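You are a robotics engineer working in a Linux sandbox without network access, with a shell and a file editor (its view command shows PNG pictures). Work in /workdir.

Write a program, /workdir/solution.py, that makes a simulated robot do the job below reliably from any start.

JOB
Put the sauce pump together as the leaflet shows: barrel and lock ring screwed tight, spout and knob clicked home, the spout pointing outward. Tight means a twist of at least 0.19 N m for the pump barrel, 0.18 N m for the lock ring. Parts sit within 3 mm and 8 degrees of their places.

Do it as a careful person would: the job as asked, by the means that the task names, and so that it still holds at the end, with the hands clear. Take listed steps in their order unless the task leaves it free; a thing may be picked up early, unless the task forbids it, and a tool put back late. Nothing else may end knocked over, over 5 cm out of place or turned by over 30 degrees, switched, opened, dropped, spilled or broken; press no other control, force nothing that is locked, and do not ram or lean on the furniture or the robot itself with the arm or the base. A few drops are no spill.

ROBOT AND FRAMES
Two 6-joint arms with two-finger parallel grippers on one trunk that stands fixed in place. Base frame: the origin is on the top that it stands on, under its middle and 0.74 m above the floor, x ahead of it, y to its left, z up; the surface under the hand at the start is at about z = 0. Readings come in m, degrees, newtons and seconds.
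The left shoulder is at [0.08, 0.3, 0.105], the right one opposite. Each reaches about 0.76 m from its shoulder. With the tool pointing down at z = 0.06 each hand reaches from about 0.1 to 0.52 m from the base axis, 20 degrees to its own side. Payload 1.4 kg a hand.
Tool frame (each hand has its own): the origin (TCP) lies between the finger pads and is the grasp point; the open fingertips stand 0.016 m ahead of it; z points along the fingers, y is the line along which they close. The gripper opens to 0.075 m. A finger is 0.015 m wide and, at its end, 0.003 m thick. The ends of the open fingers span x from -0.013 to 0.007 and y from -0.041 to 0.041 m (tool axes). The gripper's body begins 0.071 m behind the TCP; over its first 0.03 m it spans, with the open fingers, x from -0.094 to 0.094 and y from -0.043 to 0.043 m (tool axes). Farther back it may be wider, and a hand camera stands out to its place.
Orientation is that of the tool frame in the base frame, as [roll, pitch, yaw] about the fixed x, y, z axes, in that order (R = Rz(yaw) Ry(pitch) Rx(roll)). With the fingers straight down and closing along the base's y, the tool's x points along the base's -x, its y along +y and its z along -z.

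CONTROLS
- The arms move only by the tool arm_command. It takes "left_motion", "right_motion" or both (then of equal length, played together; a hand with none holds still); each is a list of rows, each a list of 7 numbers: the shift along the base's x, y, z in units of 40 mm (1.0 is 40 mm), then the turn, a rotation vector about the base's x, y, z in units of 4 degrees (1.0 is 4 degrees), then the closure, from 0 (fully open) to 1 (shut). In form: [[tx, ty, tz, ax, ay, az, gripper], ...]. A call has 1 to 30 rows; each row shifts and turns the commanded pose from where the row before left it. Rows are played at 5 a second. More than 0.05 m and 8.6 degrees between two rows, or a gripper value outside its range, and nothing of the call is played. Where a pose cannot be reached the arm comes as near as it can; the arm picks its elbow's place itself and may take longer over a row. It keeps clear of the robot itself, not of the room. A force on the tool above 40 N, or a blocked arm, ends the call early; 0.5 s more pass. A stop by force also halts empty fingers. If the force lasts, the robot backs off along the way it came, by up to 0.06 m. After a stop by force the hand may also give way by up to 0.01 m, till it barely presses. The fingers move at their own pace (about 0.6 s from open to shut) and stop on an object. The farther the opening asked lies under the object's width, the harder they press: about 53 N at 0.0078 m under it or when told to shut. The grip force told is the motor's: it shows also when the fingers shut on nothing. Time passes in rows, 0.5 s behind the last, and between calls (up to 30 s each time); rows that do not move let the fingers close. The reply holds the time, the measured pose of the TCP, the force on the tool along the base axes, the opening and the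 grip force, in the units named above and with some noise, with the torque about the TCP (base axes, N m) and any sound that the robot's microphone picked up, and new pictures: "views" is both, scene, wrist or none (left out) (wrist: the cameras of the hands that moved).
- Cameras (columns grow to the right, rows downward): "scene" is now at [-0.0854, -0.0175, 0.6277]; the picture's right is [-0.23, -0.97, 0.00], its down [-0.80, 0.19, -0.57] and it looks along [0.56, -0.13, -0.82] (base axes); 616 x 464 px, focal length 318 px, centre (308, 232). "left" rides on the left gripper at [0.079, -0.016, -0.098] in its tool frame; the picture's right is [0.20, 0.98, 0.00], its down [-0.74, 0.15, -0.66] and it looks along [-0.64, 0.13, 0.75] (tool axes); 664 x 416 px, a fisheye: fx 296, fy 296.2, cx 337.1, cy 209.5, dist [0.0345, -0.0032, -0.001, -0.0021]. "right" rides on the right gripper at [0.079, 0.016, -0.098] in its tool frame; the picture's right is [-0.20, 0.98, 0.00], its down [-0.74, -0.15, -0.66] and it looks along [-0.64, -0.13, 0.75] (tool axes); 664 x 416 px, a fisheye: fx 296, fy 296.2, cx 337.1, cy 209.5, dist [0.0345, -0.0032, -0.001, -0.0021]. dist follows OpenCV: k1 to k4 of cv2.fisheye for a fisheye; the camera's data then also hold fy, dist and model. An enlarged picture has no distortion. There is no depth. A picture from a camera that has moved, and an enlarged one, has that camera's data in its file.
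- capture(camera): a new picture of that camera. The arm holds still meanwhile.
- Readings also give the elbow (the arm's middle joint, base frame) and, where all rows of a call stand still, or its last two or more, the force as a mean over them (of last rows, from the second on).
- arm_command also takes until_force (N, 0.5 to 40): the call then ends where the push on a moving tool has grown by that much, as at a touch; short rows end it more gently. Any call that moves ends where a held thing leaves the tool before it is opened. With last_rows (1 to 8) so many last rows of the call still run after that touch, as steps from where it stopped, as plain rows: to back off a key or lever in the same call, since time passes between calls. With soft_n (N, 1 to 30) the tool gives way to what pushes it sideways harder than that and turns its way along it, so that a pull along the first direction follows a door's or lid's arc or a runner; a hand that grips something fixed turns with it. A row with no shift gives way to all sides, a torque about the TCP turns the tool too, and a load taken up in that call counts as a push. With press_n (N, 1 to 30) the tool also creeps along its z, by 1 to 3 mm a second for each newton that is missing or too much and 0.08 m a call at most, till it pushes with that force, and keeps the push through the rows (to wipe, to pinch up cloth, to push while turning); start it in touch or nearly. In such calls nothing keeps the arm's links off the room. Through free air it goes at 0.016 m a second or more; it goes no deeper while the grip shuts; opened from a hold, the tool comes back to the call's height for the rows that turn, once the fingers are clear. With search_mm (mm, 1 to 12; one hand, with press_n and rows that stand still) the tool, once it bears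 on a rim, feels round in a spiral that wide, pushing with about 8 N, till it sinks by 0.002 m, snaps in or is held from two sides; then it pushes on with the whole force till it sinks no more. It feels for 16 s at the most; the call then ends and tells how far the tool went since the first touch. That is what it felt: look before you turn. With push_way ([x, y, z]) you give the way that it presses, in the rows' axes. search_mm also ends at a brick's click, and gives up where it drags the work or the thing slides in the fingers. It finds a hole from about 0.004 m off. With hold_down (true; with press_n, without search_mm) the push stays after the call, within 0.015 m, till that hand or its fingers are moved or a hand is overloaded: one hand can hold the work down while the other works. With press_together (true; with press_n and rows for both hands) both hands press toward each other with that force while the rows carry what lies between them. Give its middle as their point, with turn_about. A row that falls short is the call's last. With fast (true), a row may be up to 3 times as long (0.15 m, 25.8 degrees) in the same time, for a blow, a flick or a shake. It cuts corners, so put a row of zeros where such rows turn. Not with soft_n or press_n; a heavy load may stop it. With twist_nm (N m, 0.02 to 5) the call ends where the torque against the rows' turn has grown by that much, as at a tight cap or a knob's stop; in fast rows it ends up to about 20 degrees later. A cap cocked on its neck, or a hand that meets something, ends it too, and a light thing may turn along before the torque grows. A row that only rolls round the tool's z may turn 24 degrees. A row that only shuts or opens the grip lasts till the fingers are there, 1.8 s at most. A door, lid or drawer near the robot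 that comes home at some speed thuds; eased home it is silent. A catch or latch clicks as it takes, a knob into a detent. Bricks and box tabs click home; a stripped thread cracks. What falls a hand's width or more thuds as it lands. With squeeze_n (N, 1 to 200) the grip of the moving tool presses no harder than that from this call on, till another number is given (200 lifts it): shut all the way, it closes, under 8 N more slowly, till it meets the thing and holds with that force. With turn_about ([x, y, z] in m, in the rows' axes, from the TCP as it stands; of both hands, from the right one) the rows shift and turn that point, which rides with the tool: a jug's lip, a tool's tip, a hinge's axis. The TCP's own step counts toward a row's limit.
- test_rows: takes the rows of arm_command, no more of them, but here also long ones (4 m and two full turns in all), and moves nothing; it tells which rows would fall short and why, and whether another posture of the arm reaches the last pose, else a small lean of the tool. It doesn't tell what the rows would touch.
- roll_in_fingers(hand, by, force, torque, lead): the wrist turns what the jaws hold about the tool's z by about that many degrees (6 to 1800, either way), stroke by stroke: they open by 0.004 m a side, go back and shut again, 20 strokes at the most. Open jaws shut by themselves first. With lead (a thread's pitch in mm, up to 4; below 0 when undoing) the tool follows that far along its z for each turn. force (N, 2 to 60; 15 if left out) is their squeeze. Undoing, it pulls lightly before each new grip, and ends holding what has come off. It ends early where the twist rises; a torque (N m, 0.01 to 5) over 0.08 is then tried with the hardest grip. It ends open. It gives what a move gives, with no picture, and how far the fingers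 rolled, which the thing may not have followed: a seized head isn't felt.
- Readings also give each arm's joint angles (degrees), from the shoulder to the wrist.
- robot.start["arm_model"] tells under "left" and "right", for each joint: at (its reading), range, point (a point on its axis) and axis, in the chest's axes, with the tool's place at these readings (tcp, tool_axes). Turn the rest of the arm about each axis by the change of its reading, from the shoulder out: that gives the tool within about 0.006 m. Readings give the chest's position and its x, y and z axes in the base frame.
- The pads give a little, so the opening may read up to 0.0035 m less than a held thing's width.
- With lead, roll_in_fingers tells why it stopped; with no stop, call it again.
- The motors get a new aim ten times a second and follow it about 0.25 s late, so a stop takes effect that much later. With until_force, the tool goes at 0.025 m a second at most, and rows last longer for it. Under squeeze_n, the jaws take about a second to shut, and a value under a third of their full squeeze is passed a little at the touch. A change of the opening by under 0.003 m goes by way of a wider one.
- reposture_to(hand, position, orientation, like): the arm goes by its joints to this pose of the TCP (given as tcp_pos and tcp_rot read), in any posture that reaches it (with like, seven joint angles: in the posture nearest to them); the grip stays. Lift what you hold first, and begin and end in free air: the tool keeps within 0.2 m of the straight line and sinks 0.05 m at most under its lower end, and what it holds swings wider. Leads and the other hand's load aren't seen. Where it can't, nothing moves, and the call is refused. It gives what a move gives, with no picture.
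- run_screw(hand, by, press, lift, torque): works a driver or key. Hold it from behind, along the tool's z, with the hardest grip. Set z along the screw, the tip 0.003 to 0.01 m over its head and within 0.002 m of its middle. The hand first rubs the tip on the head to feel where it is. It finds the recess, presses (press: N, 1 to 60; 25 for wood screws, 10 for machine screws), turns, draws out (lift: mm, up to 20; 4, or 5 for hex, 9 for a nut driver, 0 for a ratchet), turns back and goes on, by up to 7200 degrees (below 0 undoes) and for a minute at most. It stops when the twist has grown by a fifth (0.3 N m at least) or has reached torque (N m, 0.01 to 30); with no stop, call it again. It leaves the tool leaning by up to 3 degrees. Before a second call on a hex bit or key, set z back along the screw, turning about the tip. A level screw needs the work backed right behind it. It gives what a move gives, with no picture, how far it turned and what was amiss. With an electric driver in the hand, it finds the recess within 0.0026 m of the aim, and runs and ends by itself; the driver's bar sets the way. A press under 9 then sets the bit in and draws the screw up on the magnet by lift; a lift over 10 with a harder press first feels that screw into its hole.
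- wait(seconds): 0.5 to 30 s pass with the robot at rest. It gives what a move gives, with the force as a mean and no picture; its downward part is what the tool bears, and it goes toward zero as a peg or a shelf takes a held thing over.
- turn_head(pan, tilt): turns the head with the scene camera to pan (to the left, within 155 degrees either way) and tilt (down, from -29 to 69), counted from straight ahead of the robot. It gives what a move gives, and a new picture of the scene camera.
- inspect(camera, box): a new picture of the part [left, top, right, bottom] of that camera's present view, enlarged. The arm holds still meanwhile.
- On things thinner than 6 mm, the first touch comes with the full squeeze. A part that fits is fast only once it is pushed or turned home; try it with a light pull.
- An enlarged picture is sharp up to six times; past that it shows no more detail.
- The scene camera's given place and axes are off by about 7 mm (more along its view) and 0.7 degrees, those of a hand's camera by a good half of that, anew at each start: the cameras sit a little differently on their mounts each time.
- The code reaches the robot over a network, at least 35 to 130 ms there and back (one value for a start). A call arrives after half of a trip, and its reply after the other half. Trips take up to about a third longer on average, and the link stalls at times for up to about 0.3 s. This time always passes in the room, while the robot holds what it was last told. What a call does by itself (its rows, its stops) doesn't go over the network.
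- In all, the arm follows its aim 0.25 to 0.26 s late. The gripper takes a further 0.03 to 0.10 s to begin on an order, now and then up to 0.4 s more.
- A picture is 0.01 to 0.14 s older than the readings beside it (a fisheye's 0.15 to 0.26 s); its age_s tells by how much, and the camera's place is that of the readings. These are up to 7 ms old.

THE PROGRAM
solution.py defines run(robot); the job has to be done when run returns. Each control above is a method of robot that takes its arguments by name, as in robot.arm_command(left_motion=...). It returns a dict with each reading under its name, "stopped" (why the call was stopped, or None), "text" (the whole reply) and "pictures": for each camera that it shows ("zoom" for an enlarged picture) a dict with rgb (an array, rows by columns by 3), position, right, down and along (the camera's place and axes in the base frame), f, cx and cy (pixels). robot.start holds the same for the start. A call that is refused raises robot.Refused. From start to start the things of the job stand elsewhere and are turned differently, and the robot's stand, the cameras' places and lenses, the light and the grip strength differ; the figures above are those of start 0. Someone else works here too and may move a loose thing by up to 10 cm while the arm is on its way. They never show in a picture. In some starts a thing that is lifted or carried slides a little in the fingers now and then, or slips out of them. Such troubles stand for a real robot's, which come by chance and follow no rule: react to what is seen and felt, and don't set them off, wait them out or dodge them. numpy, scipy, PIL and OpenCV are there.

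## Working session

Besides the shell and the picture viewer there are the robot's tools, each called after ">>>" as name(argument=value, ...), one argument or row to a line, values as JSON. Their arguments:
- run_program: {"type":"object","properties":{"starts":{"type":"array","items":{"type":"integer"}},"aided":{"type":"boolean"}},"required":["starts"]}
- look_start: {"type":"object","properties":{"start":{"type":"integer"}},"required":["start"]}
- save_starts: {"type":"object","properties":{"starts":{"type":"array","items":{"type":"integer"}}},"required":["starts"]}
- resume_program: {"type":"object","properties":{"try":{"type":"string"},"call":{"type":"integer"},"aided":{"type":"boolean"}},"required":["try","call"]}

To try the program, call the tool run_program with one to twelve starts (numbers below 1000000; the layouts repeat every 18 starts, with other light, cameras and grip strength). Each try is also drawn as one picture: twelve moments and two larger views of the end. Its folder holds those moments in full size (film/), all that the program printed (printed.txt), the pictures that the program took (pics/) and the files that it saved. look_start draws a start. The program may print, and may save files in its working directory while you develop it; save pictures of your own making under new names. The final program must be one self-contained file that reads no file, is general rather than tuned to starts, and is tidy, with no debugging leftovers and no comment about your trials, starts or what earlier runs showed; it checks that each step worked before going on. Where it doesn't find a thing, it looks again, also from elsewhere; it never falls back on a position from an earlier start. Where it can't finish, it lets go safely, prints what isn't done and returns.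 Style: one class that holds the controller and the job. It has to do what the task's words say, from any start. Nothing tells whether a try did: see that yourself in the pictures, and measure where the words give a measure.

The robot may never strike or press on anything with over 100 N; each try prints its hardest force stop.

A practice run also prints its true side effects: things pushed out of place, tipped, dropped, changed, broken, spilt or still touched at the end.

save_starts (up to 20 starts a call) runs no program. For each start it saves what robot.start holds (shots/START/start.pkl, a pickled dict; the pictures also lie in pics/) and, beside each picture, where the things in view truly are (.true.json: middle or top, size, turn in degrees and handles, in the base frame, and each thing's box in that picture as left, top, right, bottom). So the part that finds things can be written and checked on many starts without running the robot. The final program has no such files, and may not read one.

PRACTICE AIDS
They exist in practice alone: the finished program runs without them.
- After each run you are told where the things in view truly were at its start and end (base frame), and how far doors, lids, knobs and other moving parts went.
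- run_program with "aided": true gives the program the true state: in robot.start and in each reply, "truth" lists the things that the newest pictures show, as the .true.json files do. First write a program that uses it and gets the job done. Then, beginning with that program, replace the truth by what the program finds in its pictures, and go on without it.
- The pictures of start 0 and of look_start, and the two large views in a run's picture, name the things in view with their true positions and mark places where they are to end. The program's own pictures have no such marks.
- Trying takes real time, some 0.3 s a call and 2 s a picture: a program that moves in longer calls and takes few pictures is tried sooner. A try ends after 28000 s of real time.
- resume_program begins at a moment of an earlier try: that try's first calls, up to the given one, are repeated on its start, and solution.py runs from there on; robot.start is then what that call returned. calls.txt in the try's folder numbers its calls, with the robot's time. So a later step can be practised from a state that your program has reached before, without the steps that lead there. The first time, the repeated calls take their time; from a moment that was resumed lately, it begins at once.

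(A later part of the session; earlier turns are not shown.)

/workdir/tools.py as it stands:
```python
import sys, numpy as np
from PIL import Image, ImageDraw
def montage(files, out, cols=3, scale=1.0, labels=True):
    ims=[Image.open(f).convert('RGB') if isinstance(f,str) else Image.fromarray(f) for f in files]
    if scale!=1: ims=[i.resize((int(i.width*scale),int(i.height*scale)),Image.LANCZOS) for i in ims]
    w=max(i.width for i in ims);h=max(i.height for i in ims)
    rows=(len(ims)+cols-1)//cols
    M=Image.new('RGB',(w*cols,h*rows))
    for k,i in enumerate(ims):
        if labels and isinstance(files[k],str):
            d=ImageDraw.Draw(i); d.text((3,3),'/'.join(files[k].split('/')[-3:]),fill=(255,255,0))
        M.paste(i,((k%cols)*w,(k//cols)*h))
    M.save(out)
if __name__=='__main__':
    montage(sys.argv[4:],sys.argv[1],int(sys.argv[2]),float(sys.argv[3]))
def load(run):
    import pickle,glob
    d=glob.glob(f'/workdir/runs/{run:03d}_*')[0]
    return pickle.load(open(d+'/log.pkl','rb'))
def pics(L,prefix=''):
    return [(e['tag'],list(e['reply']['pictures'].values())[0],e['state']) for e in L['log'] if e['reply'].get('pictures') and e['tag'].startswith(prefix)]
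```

>>> run_program(
  starts=[0],
  aided=true,
)

```text
start 0: the program ran to its end; ended at 371 s after 199 calls; force stops 0; side effects: none; picture: runs/013_start0/film.png
truly, at the start (base frame, m): valve foot middle [0.172, 0.018, 0.022], turned -99.0 degrees; large ball middle [0.241, -0.008, 0.01], turned -103.0 degrees; small ball middle [0.322, -0.217, 0.007], turned 2.0 degrees; return spring middle [0.173, -0.191, 0.018], turned -171.0 degrees; plunger middle [0.254, -0.063, 0.05], turned -151.0 degrees; lid gasket middle [0.319, 0.005, 0.004], turned 174.0 degrees; pump lid middle [0.426, 0.031, 0.007], turned -89.0 degrees; portion collar middle [0.406, -0.236, 0.005], turned -87.0 degrees; portion collar middle [0.352, -0.323, 0.005], turned 129.0 degrees; pump barrel middle [0.283, 0.142, 0.05], turned 43.0 degrees; spout tube middle [0.403, -0.129, 0.068], turned 6.0 degrees; lock ring middle [0.521, -0.269, 0.009], turned 26.0 degrees; plunger knob middle [0.273, -0.35, 0.012], turned 17.0 degrees; jet strainer middle [0.391, -0.453, 0.016], turned 90.0 degrees; jet strainer middle [0.347, -0.453, 0.016], turned 90.0 degrees; jet strainer middle [0.303, -0.453, 0.016], turned 90.0 degrees
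truly, at the end (base frame, m): valve foot middle [0.169, 0.008, 0.022], turned 90.0 degrees; large ball middle [0.17, -0.018, 0.028], turned -83.0 degrees; small ball middle [0.169, 0.04, 0.025], turned 77.0 degrees; return spring middle [0.173, -0.191, 0.018], turned -171.0 degrees; plunger middle [0.254, -0.063, 0.05], turned -151.0 degrees; lid gasket middle [0.319, 0.005, 0.004], turned 174.0 degrees; pump lid middle [0.426, 0.031, 0.007], turned -89.0 degrees; portion collar middle [0.406, -0.236, 0.005], turned -87.0 degrees; portion collar middle [0.352, -0.323, 0.005], turned 129.0 degrees; pump barrel middle [0.283, 0.142, 0.05], turned 43.0 degrees; spout tube middle [0.403, -0.129, 0.068], turned 6.0 degrees; lock ring middle [0.521, -0.269, 0.009], turned 26.0 degrees; plunger knob middle [0.273, -0.35, 0.012], turned 17.0 degrees; jet strainer middle [0.259, -0.497, 0.016], turned 90.0 degrees; jet strainer middle [0.259, -0.453, 0.016], turned 90.0 degrees; spray header middle [0.305, -0.72, 0.02], turned -90.0 degrees
checkpoint foot call 141 clock 276.8 cpu 49
  [145] fit large ball 0.51 at [240.93  -9.03  -0.  ] d [ 0.44 -0.65 -0.  ] w [ 0.  0. -0.]
  [156] fit large ball 0.56 at [239.71  -8.79  30.3 ] d [ 0.03 -0.05 -0.25] w [-0.02  0.01 -0.  ]
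picked p [239.06  -9.71  49.2 ] F [0.7, -0.6, -1.4] M [0.03, 0.02, 0.02] w 17.9 g 13.6 
  [158] fit large ball 0.61 at [170.28 -17.04  50.85] d [ 0.11  0.2  -0.07] w [ 0.01 -0.01 -0.  ]
  [159] fit foot 0.57 at [169.82 -17.9   -0.42] d [-0.1   0.51 -0.42] w [ 0.01 -0.02  0.06]
at p [169.49 -19.06  48.1 ] F [-1.1, -1.5, -0.2] M [-0.02, -0.01, -0.02] w 17.9 g 13.5 
]
right joints allow a turn about the tool's z of: [120.0, -120.0]
chest position: [-0.0001, 0.0002, 0.1049]
chest axes: [[1.0, 0.0, 0.0], [0.0, 1.0, 0.0], [0.0, 0.0, 1.0]]
head pan, tilt: [0.0, 59.9]
  truth {'name': 'valve foot', 'centre': [0.169, 0.008, 0.022], 'size': [0.112, 0.056, 0.044], 'yaw': 90.0, 'tilt': 0, 'foot_top_z': [0.0, 0.044]}
  truth {'name': 'large ball', 'centre': [0.17, -0.018, 0.028], 'size': [0.019, 0.019, 0.019], 'yaw': -83.0, 'tilt': 47, 'foot_top_z': [0.012, 0.043]}
  truth {'name': 'small ball', 'centre': [0.322, -0.217, 0.007], 'size': [0.013, 0.013, 0.013], 'yaw': 2.0, 'tilt': 0, 'foot_top_z': [0.0, 0.013]}
  [175] fit small ball 0.83 at [ 321.71 -216.85   -0.  ] d [ 0.49  0.32 -0.  ] w [-0.  0.  0.]
  [182] fit small ball 0.40 at [ 321.77 -218.32   23.36] d [-0.44 -0.03 -0.19] w [-0.01  0.08 -0.  ]
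picked p [ 321.86 -218.29   42.3 ] F [0.0, -0.3, -1.9] M [0.04, 0.0, -0.02] w 11.5 g 18.5 
  [184] fit small ball 0.72 at [170.    39.04  64.8 ] d [-0.03  0.11 -0.07] w [0.03 0.   0.  ]
  [185] fit foot 0.56 at [170.54 -18.42  -1.21] d [ 0.61 -0.   -1.21] w [-0.02  0.03  0.36]
at p [171.07  39.82  61.92] F [-0.1, 2.2, -0.4] M [-0.01, -0.01, 0.0] w 11.5 g 18.5 
]
right joints allow a turn about the tool's z of: [120.0, -120.0]
chest position: [-0.0001, 0.0002, 0.1049]
chest axes: [[1.0, 0.0, 0.0], [0.0, 1.0, 0.0], [0.0, 0.0, 1.0]]
head pan, tilt: [0.0, 59.9]
  truth {'name': 'valve foot', 'centre': [0.169, 0.008, 0.022], 'size': [0.112, 0.056, 0.044], 'yaw': 90.0, 'tilt': 0, 'foot_top_z': [0.0, 0.044]}
  truth {'name': 'large ball', 'centre': [0.17, -0.018, 0.028], 'size': [0.019, 0.019, 0.019], 'yaw': -83.0, 'tilt': 47, 'foot_top_z': [0.012, 0.043]}
  truth {'name': 'small ball', 'centre': [0.169, 0.04, 0.025], 'size': [0.013, 0.013, 0.013], 'yaw': 77.0, 'tilt': 4, 'foot_top_z': [0.018, 0.032]}
## checkpoint balls call 199 clock 371.4 cpu 57
```

```bash
cd /workdir && rm -f tmp/a.png && ls runs/013_start0/pics/*.png | tail -12 | tr '\n' ' ' && python3 tools.py tmp/a.png 4 0.65 $(ls runs/013_start0/pics/*.png | tail -12)
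```

```text
runs/013_start0/pics/172_zoom.png runs/013_start0/pics/183_zoom.png runs/013_start0/pics/185_zoom.png runs/013_start0/pics/186_zoom.png runs/013_start0/pics/196_zoom.png runs/013_start0/pics/200_zoom.png runs/013_start0/pics/204_zoom.png runs/013_start0/pics/212_zoom.png runs/013_start0/pics/214_zoom.png runs/013_start0/pics/215_zoom.png runs/013_start0/pics/225_zoom.png runs/013_start0/pics/229_zoom.png 
```

View /workdir/tmp/a.png

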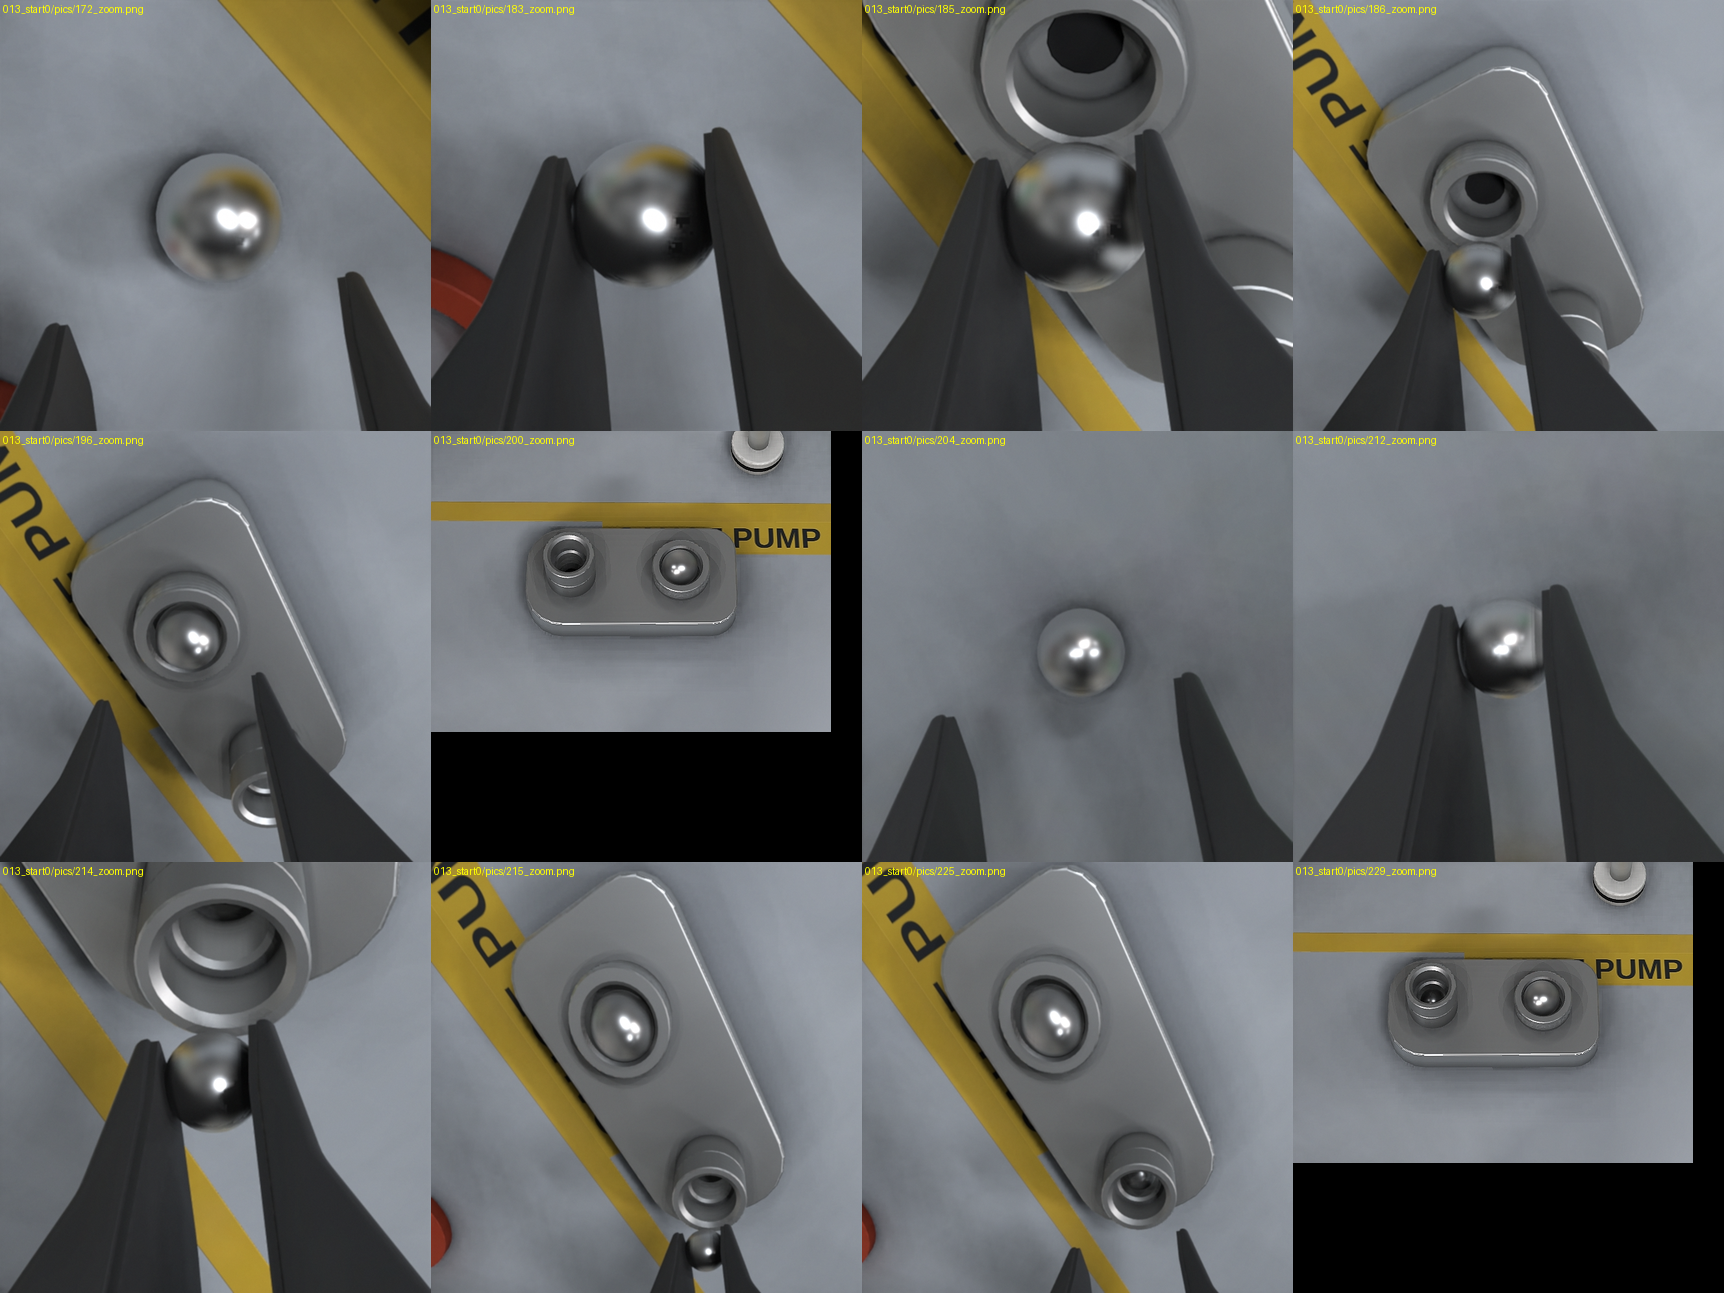

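```bash
cd /workdir; ls; wc -l src/*.py; cat build.sh; cat solution.py
```

```text
__pycache__
build.sh
dev
pics
pump.py
runs
shots
solution.py
src
start0
tmp
tools.py
  215 src/10_geometry.py
  195 src/20_calibration.py
  174 src/30_shapes.py
   29 src/35_parts.py
  272 src/40_vision.py
  169 src/50_planning.py
  173 src/60_controller.py
  118 src/70_handling.py
 1345 total
#!/bin/sh
cd /workdir; cat src/*.py > pump.py
import sys; sys.path.insert(0,'/workdir/dev')
from rig import *
def go(j):
    j.survey()
    for h in ('right','left'): j.calibrate(h)
    j.checkpoint('cal')
    site=standing(0.17,-0.02,0,90*DEG)
    j.plan('foot',site,0.03);j.carry('foot',site)
    for h in SIDE: j.park(h)
    F=j.parts['foot']=j.measure('scene','foot',site,standing_spread(SHAPES['foot'],2*MM,2*DEG))[0]
    j.play(h,[],rest=1);j.checkpoint('foot')
    for name,x,z in (('large ball',0,.0295),('small ball',.058,.0445)):
        T=F@standing(x,0,z)
        h,held,take,put=j.plan(name,T,0.02)
        j.pick(h,name,held,take);j.show(h,'picked')
        j.travel(h,joints_for(j.arms[h],shifted(put.place,UP*.02)@inverse(j.load[h].place)))
        j.measure_load(h)
        G,_=j.measure(h,'foot',F,(MM,MM,.7*MM,.1*DEG,.1*DEG,.5*DEG));T=G@standing(x,0,z)
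        j.settle(h,j.holding(h,shifted(T,UP*.02)),MM)
        j.settle(h,j.holding(h,T));j.show(h,'at')
        j.release(h,put.opening,0.03);print(j.state['text'][-200:])
        j.close_up(h,apply(F,SURFACES['foot']));j.park(h);j.truth('ball','foot');j.close_up('scene',apply(F,SURFACES['foot']))
        j.parts[name]=F@standing(x,0,.02)
    j.play(h,[],rest=1);j.checkpoint('balls')
def run(robot): guarded(Rig(robot),go)
```

```bash
cd /workdir; cat src/10_geometry.py src/30_shapes.py src/35_parts.py
```

```text
"""Puts the sauce pump together.

The program first calibrates the scene camera and both arms on the tape frame of the bench. It
finds the parts by fitting their known shapes to the edges in enlarged pictures, and it measures
every part again in the hand before it fits it. Lengths are in m, angles in radians unless named.
"""
from collections import namedtuple
from itertools import product

import cv2
import numpy as np
from scipy.ndimage import label, maximum, median_filter
from scipy.optimize import least_squares
from scipy.spatial import cKDTree
from scipy.spatial.transform import Rotation
from scipy.stats import siegelslopes

MM = 0.001
DEG = np.pi / 180
UP = np.array([0.0, 0.0, 1.0])


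# ---------------------------------------------------------------- poses

def rot_x(a):
    return np.array([[1, 0, 0], [0, np.cos(a), -np.sin(a)], [0, np.sin(a), np.cos(a)]])


def rot_y(a):
    return np.array([[np.cos(a), 0, np.sin(a)], [0, 1, 0], [-np.sin(a), 0, np.cos(a)]])


def rot_z(a):
    return np.array([[np.cos(a), -np.sin(a), 0], [np.sin(a), np.cos(a), 0], [0, 0, 1]])


def rotation(vector):
    return Rotation.from_rotvec(vector).as_matrix()


def rotation_vector(R):
    return Rotation.from_matrix(R).as_rotvec()


def pose(R=np.eye(3), p=(0, 0, 0)):
    T = np.eye(4)
    T[:3, :3], T[:3, 3] = R, p
    return T


def inverse(T):
    return pose(T[:3, :3].T, -T[:3, :3].T @ T[:3, 3])


def apply(T, points):
    return np.asarray(points) @ T[:3, :3].T + T[:3, 3]


def nudge(x):
    """The pose of a shift x[:3] and a rotation vector x[3:]."""
    return pose(rotation(x[3:6]), x[:3])


def shifted(T, shift):
    return pose(T[:3, :3], T[:3, 3] + shift)


def standing(x, y, z=0.0, yaw=0.0):
    return pose(rot_z(yaw), (x, y, z))


def heading(T):
    return np.arctan2(T[1, 0], T[0, 0])


def lean(T):
    return np.arccos(np.clip(T[2, 2], -1, 1))


def wrapped(angle):
    return (angle + np.pi) % (2 * np.pi) - np.pi


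def norm(v):
    return np.linalg.norm(v, axis=-1)


def unit(v):
    return v / (norm(v)[..., None] + 1e-12)


def tool_axes(yaw, tilt=0.0):
    """Fingers down, the camera looking toward yaw, the fingers leaning that way by tilt."""
    return rot_z(yaw) @ rot_y(-tilt) @ np.diag([-1.0, 1.0, -1.0])


# ---------------------------------------------------------------- arms

SIDE, OTHER = {"left": 1, "right": -1}, {"left": "right", "right": "left"}
UPPER_ARM, FOREARM, WRIST_LINK = 0.264, np.array([-0.06, 0.0, 0.245]), 0.074
WRIST = np.array([-0.044, 0.0, -0.1663])
JOINT_LOW = np.array([-140, -85, 22, -88, -88, -118]) * DEG
JOINT_HIGH = np.array([140, 115, 165, 88, 88, 118]) * DEG
FULL_OPENING = 0.075


def shoulder(hand):
    return np.array([0.06, 0.3 * SIDE[hand], 0.105])


def link_frames(hand, q):
    """The frames of the six joints and of the tool."""
    steps = ((rot_z(q[0]), shoulder(hand)), (rot_y(q[1]), (0.02, 0, 0)), (rot_y(q[2]), (0, 0, UPPER_ARM)),
             (rot_y(q[3]), FOREARM), (rot_x(q[4]), (0, 0, WRIST_LINK)), (rot_z(q[5]), (0, 0, 0)),
             (np.eye(3), -WRIST))
    frames = [np.eye(4)]
    for R, p in steps:
        frames.append(frames[-1] @ pose(R, p))
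    return frames[1:]


def joint_angles(hand, T):
    """The elbow-up joint angles for a tool pose; a pose out of range gives a stretched arm."""
    wrist = apply(T, WRIST) - shoulder(hand)
    swing = np.arctan2(wrist[1], wrist[0])
    R = rot_z(-swing) @ T[:3, :3]
    bend = -np.arcsin(np.clip(R[1, 2], -1, 1))
    pitch = np.arctan2(R[0, 2], R[2, 2]) % (2 * np.pi)
    roll = heading(rot_x(-bend) @ rot_y(-pitch) @ R)
    out = np.hypot(wrist[0], wrist[1]) - 0.02 - WRIST_LINK * np.sin(pitch)
    up = wrist[2] - WRIST_LINK * np.cos(pitch)
    fore = norm(FOREARM)
    fold = np.arccos(np.clip((out ** 2 + up ** 2 - UPPER_ARM ** 2 - fore ** 2) / (2 * UPPER_ARM * fore), -1, 1))
    lift = np.arctan2(out, up) - np.arctan2(fore * np.sin(fold), UPPER_ARM + fore * np.cos(fold))
    elbow = fold + np.arctan2(-FOREARM[0], FOREARM[2])
    return np.array([swing, lift, elbow, pitch - lift - elbow, bend, roll])


def gravity_load(hand, q):
    """Roughly the torque of the arm's own weight on each joint."""
    frames = link_frames(hand, q)
    at = [F[:3, 3] for F in frames]
    masses = ((1, (at[1] + at[2]) / 2, 1.2), (2, (at[2] + at[3]) / 2, 1.0), (3, at[4], 0.45),
              (5, apply(frames[5], (0.01, 0, 0.07)), 1.0))
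    load = np.zeros(6)
    for joint, axis in enumerate((2, 1, 1, 1, 0, 2)):
        arm = sum(mass * (centre - at[joint]) for link, centre, mass in masses if link >= joint)
        load[joint] = 9.8 * (arm[0] * frames[joint][1, axis] - arm[1] * frames[joint][0, axis])
    return load


def nominal_mount(hand):
    """The hand camera's pose in the tool frame, as drawn."""
    s = SIDE[hand]
    axes = np.array([[0.203 * s, 0.979, 0.0], [-0.737, 0.153 * s, -0.658], [-0.644, 0.133 * s, 0.753]]).T
    return pose(Rotation.from_matrix(axes).as_matrix(), (0.0787, -0.0163 * s, -0.0976))


# ---------------------------------------------------------------- pictures

def project(picture, points, camera=None):
    """Pixel places of points; the pixel in row 0, column 0 spans from 0 to 1."""
    camera = picture["pose"] if camera is None else camera
    c = (np.asarray(points) - camera[:3, 3]) @ camera[:3, :3]
    if "dist" in picture:
        off = np.hypot(c[..., 0], c[..., 1]) + 1e-12
        angle = np.arctan2(off, c[..., 2])
        scale = angle * np.polyval([*picture["dist"][::-1], 1], angle ** 2) / off
    else:
        scale = 1 / np.maximum(c[..., 2], 1e-6)
    focal = (picture["f"], picture.get("fy", picture["f"]))
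    return c[..., :2] * scale[..., None] * focal + (picture["cx"], picture["cy"])


def sight_lines(picture, pixels):
    """Unit rays through pixels, in the camera's frame."""
    xy = (np.asarray(pixels, float) - (picture["cx"], picture["cy"])) / (picture["f"], picture.get("fy", picture["f"]))
    if "dist" not in picture:
        return unit(np.concatenate([xy, np.ones_like(xy[..., :1])], -1))
    off = angle = norm(xy)[..., None] + 1e-12
    for _ in range(8):
        angle = off / np.polyval([*picture["dist"][::-1], 1], angle ** 2)
    return np.concatenate([xy / off * np.sin(angle), np.cos(angle)], -1)


def on_plane(picture, pixels, z=0.0):
    camera = picture["pose"]
    rays = sight_lines(picture, pixels) @ camera[:3, :3].T
    return camera[:3, 3] + rays * ((z - camera[2, 3]) / rays[..., 2:])


def sample(image, pixels):
    """A float image's values at pixel places of any shape; NaN outside it."""
    flat = np.clip(pixels.reshape(-1, 2) - 0.5, -10, 5000).astype(np.float32)
    block = np.vstack([flat, np.zeros((1000 - len(flat) % 1000, 2), np.float32)]).reshape(-1, 1000, 2)
    values = cv2.remap(image, block, None, cv2.INTER_LINEAR, borderValue=(np.nan,) * 4)
    return values.reshape(-1, *image.shape[2:])[:len(flat)].reshape(pixels.shape[:-1] + image.shape[2:])


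def blurred(image, sigma):
    return cv2.GaussianBlur(image, (0, 0), sigma)


def yellowness(rgb):
    return (np.minimum(rgb[..., 0], 1.25 * rgb[..., 1]) - rgb[..., 2]) / (rgb.mean(-1) + 15)


def off_line(camera, points, tangents, rays):
    """The angle by which each ray of the camera misses its line."""
    across = unit(np.cross(points - camera[:3, 3], tangents))
    return (across * (rays @ camera[:3, :3].T)).sum(-1)


def robust_fit(residuals, start, scale=0.4):
    return least_squares(residuals, start, loss="soft_l1", f_scale=scale, x_scale=1e-3, max_nfev=25, ftol=1e-5)


# ---------------------------------------------------------------- shapes

Block = namedtuple("Block", "radius low high x half edges")
Shape = namedtuple("Shape", "colour blocks bores pipe wire", defaults=((), (), None, None))


def block(radius, low, high, edges="", x=0, half=(0, 0)):
    """An upright cylinder, or a plate with round corners, in mm. Its edges that show in pictures
    are named by letters: t for top, b for bottom, s for sides."""
    return Block(radius * MM, low * MM, high * MM, x * MM, np.array(half) * MM, edges)


def pipe(*knots):
    """A bent rod in the x-z plane through knots (x, z, radius) in mm, as a chain of balls."""
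    knots = np.array(knots) * MM
    run = np.r_[0, np.cumsum(norm(np.diff(knots[:, :2], axis=0)))]
    x, z, radius = (np.interp(np.linspace(0, run[-1], int(run[-1] / 0.003) + 1), run, k) for k in knots.T)
    return np.c_[x, 0 * x, z, radius]


def coil(radius, wire, height, pitch):
    """A spring with closed ends, in mm, as a chain of balls."""
    turns = np.arange(-0.9, (height - 2 * wire) / pitch + 0.9, 1 / 32)
    return MM * np.c_[radius * np.cos(2 * np.pi * turns), radius * np.sin(2 * np.pi * turns),
                      np.clip(wire + pitch * turns, wire, height - wire), np.full(len(turns), wire)]


def block_distance(b, points):
    out_x, out_y = np.abs(points[..., 0] - b.x) - b.half[0], np.abs(points[..., 1]) - b.half[1]
    side = np.hypot(np.maximum(out_x, 0), np.maximum(out_y, 0)) - b.radius
    end = np.maximum(b.low - points[..., 2], points[..., 2] - b.high)
    return np.hypot(np.maximum(side, 0), np.maximum(end, 0)) + np.minimum(np.maximum(side, end), 0)


def distance(shape, points):
    """How far points, given in the shape's frame, lie outside it; below 0 inside."""
    d = np.full(points.shape[:-1], 1.0)
    for b in shape.blocks:
        d = np.minimum(d, block_distance(b, points))
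    for b in shape.bores:
        d = np.maximum(d, -block_distance(b._replace(low=b.low - MM, high=b.high + MM), points))
    if shape.pipe is not None:
        squares = (points ** 2).sum(-1)[..., None] - 2 * points @ shape.pipe[:, :3].T + (shape.pipe[:, :3] ** 2).sum(1)
        d = np.minimum(d, (np.sqrt(np.abs(squares)) - shape.pipe[:, 3]).min(-1))
    return d


def rim(b, z, spacing):
    """Points and tangents round a block at height z."""
    count = 4 * max(5, int(np.pi * b.radius / 2 / spacing)) if not b.half.any() else 4 * max(1, int(b.radius / spacing))
    angles = (np.arange(count) + 0.5) * 2 * np.pi / count
    out = np.c_[np.cos(angles), np.sin(angles)]
    points, normals = [np.sign(out) * b.half + b.radius * out], [out]
    for axis, side in product((0, 1), (-1, 1)):
        run = np.arange(spacing / 2 - b.half[1 - axis], b.half[1 - axis], spacing)[:, None]
        normals.append(np.tile(side * np.eye(2)[axis], (len(run), 1)))
        points.append(normals[-1] * (b.half + b.radius) + run * np.eye(2)[1 - axis])
    points, normals = np.vstack(points) + (b.x, 0), np.vstack(normals)
    return np.c_[points, np.full(len(points), z)], np.c_[-normals[:, 1], normals[:, 0], np.zeros(len(points))]


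def flanks(b, eye, spacing):
    """The upright lines along which a block's side turns away from the eye."""
    heights = np.arange(b.low + spacing / 2, b.high, spacing)
    for corner, side in product(product((-1, 1), repeat=2), (-1, 1)):
        centre = b.half * corner + (b.x, 0)
        to_eye = eye[:2] - centre
        angle = np.arctan2(to_eye[1], to_eye[0]) + side * np.arccos(b.radius / max(norm(to_eye), b.radius))
        out = np.array([np.cos(angle), np.sin(angle)])
        if (out * corner > 0).all():
            yield np.c_[np.tile(centre + b.radius * out, (len(heights), 1)), heights], np.tile(UP, (len(heights), 1))


def pipe_outline(chain, eye):
    centres, radii = chain[:, :3], chain[:, 3:]
    if len(chain) == 1:
        view = unit(eye - centres[0])
        across = unit(np.cross(view, (0.3, 1, 0)))
        out = rotation(np.linspace(0, 2 * np.pi, 40, endpoint=False)[:, None] * view) @ across
        return [(centres + radii * out, np.cross(view, out))]
    along = unit(np.gradient(centres, axis=0))
    return [(centres + side * radii * unit(np.cross(along, eye - centres)), along) for side in (-1, 1)]


def sight_steps(points, eye):
    return points[:, None] + unit(eye - points)[:, None] * np.r_[1:30:1.5, 30:150:3][:, None] * MM


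def outline(shape, eye, spacing=0.0025):
    """Points and tangents of the shape's edges that are seen from eye, all in the shape's frame."""
    if shape.wire is not None:
        return tuple(np.vstack(column) for column in zip(*pipe_outline(shape.wire, eye)))
    lines = [] if shape.pipe is None else pipe_outline(shape.pipe, eye)
    for b in (*shape.blocks, *shape.bores):
        lines += [rim(b, z, spacing) for letter, z in (("t", b.high), ("b", b.low)) if letter in b.edges]
        lines += flanks(b, eye, spacing) if "s" in b.edges else []
    points, tangents = (np.vstack(column) for column in zip(*lines))
    seen = (distance(shape, sight_steps(points, eye)).min(1) > -0.2 * MM) & (np.abs(distance(shape, points)) < 0.5 * MM)
    return points[seen], tangents[seen]


def surface(shape, spacing=0.006):
    """Points all over the shape."""
    points = []
    for b in shape.blocks:
        points += [rim(b, z, spacing)[0] for z in np.linspace(b.low, b.high, int((b.high - b.low) / spacing) + 2)]
        for inset in np.arange(spacing, b.radius + b.half[1], spacing):
            inner = b._replace(radius=max(b.radius - inset, 0), half=b.half - max(inset - b.radius, 0))
            points.append(rim(inner, b.high, 1.5 * spacing)[0])
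    if shape.pipe is not None:
        ways = unit(np.array([way for way in product((-1, 0, 1), repeat=3) if any(way)], float))
        points.append((shape.pipe[::2, None, :3] + shape.pipe[::2, None, 3:] * ways).reshape(-1, 3))
    points = np.vstack(points)
    points = points[distance(shape, points) < 0.5 * MM]
    return points[np.unique(np.round(points / (0.6 * spacing)), axis=0, return_index=True)[1]]


def extent(shape):
    """The radius round the origin within which the shape lies."""
    reaches = [np.hypot(abs(b.x) + norm(b.half) + b.radius, b.high) for b in shape.blocks]
    return max(reaches + ([] if shape.pipe is None else list(norm(shape.pipe[:, :3]) + shape.pipe[:, 3])))


def distance_to(solids, points):
    """How far points lie from the nearest of the solids, each a (shape, pose); at least 0.02 if far."""
    d = np.full(points.shape[:-1], 0.02)
    for shape, T in solids:
        near = norm(points - T[:3, 3]) < extent(shape) + 0.02
        if near.any():
            d[near] = np.minimum(d[near], distance(shape, apply(inverse(T), points[near])))
    return d


def floor_distance(solids, points):
    """How far points lie outside the patches of bench that the standing solids take up."""
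    d = np.full(points.shape[:-1], 1.0)
    for shape, T in solids:
        local = apply(inverse(T), points) * (1, 1, 0)
        for b in shape.blocks:
            d = np.minimum(d, block_distance(b._replace(low=-1, high=1), local)) if b.low < 0.01 else d
        d = d if shape.blocks else np.minimum(d, norm(local) - shape.pipe[0, 3])
    return d


def rod_distance(points, a, b, radius):
    along = np.clip((points - a) @ (b - a) / ((b - a) @ (b - a)), 0, 1)
    return norm(points - a - along[..., None] * (b - a)) - radius


def outside(*gaps):
    """The distance from a box-like solid, given the gaps to it along its three axes."""
    return np.sqrt(sum(np.maximum(gap, 0) ** 2 for gap in gaps)) + np.minimum(np.maximum.reduce(gaps), 0)


FINGER_TIP = 0.0165


def finger_distance(points, opening):
    """How far points in the tool frame lie from the fingers, which are flat blades that widen upward."""
    x, y, z = points[..., 0] / MM, (np.abs(points[..., 1]) - opening / 2) / MM, points[..., 2] / MM
    rear, thick = np.interp(z, (-58, -45, -17, 14), (-92, -62, -33, -4.5)), np.interp(z, (-58, -27, -13, 14), (37, 14, 7.6, 3))
    return MM * outside(np.maximum(x - 6.5, 0.7 * (rear - x)), np.maximum(-y, 0.95 * (y - thick)),
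                        np.maximum(z - FINGER_TIP / MM, -70 - z))


def body_distance(hand, points):
    """How far points in the tool frame lie from the gripper's rail, motor and camera."""
    rail = outside(*np.moveaxis(np.abs(points - (-0.043, 0, -0.08)) - (0.051, 0.05, 0.02), -1, 0))
    motor = rod_distance(points, np.array([-0.044, 0, -0.1]), WRIST, 0.036)
    camera = np.array([0.084, -0.016 * SIDE[hand], -0.104])
    return np.minimum.reduce([rail, motor, norm(points - camera) - 0.026,
                              rod_distance(points, camera, np.array([0.0, 0.0, -0.125]), 0.016)])


# Each part stands on z = 0 with its main axis through the origin. Heights are those of the edges
# that show in pictures, which lie a little under a chamfered top.
COLLAR = Shape("yellow", [block(11.9, 0.3, 9.3, "tbs")], [block(6.4, 0.3, 9.3, "tb")])
SHAPES = {
    "foot": Shape("steel", [block(16, 0, 16.3, "tb", 26, (40, 12)), block(15, 16, 28.4, "ts"), block(12, 16, 43.2, "ts", 58)],
                  [block(10.4, 16, 28.4, "t"), block(9.8, 16, 43.2, "t", 58)]),
    "large ball": Shape("steel", pipe=pipe((0, 9.5, 9.5))),
    "small ball": Shape("steel", pipe=pipe((0, 6.5, 6.5))),
    "barrel": Shape("steel", [block(20, 0, 64, "bs"), block(25, 64, 67.5, "t"), block(18.5, 67, 99.1, "ts")],
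                    [block(15.4, 0, 99.1, "t")]),
    "spring": Shape("wire", [block(14, 0, 35, "tbs")], wire=coil(13.25, 0.7, 35, 7.4)),
    "plunger": Shape("white", [block(14.8, 0.5, 12.4, "tb"), block(6, 12, 97.5, "ts")]),
    "gasket": Shape("red", [block(26, 0, 6.8, "tbs")], [block(19, 0, 6.8, "tb")]),
    "lid": Shape("black", [block(12, 0, 3, "tb", 25, (58, 28)), block(25, 3, 13.3, "t")],
                 [block(19, 0, 13.3, "tb"), block(9.9, 0, 3, "tb", 58)]),
    "ring": Shape("white", [block(24, 0.5, 18.3, "tbs")], [block(6.4, 0, 18.3, "t")]),
    "collar": COLLAR,
    "second collar": COLLAR,
    "knob": Shape("red", [block(16.6, 0, 5, "b"), block(16.9, 5, 16.3, "s"), block(14.3, 16, 21.7, "t")]),
    "stand": Shape("green", [block(14, 5, 32.8, "ts"), block(6, 0, 5.8, "tb", -52, (79, 24))],
                   [block(10.6, 5, 32.8, "t"), block(7, 4, 5.8, "t", -112), block(4.9, 4, 5.8, "t", -64)]),
    "spout": Shape("steel", [block(9, 0, 105, "bs")], pipe=pipe((0, 105, 9), (2.5, 114, 9), (13.8, 119.5, 9), (32.6, 119.4, 8.5),
                                                                (45.4, 116.8, 7.2), (52.3, 111.1, 6.7), (54.8, 102, 6.2))),
}
POST = Shape("black", [block(54, 0, 25), block(36, 25, 110), block(26, 110, 560)])
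ARM_BASE = Shape("black", [block(5, 0, 6, half=(32, 96)), block(50, 0, 140)])
FIXTURES = [(POST, np.eye(4))] + [(ARM_BASE, standing(*shoulder(hand)[:2])) for hand in SIDE]
```

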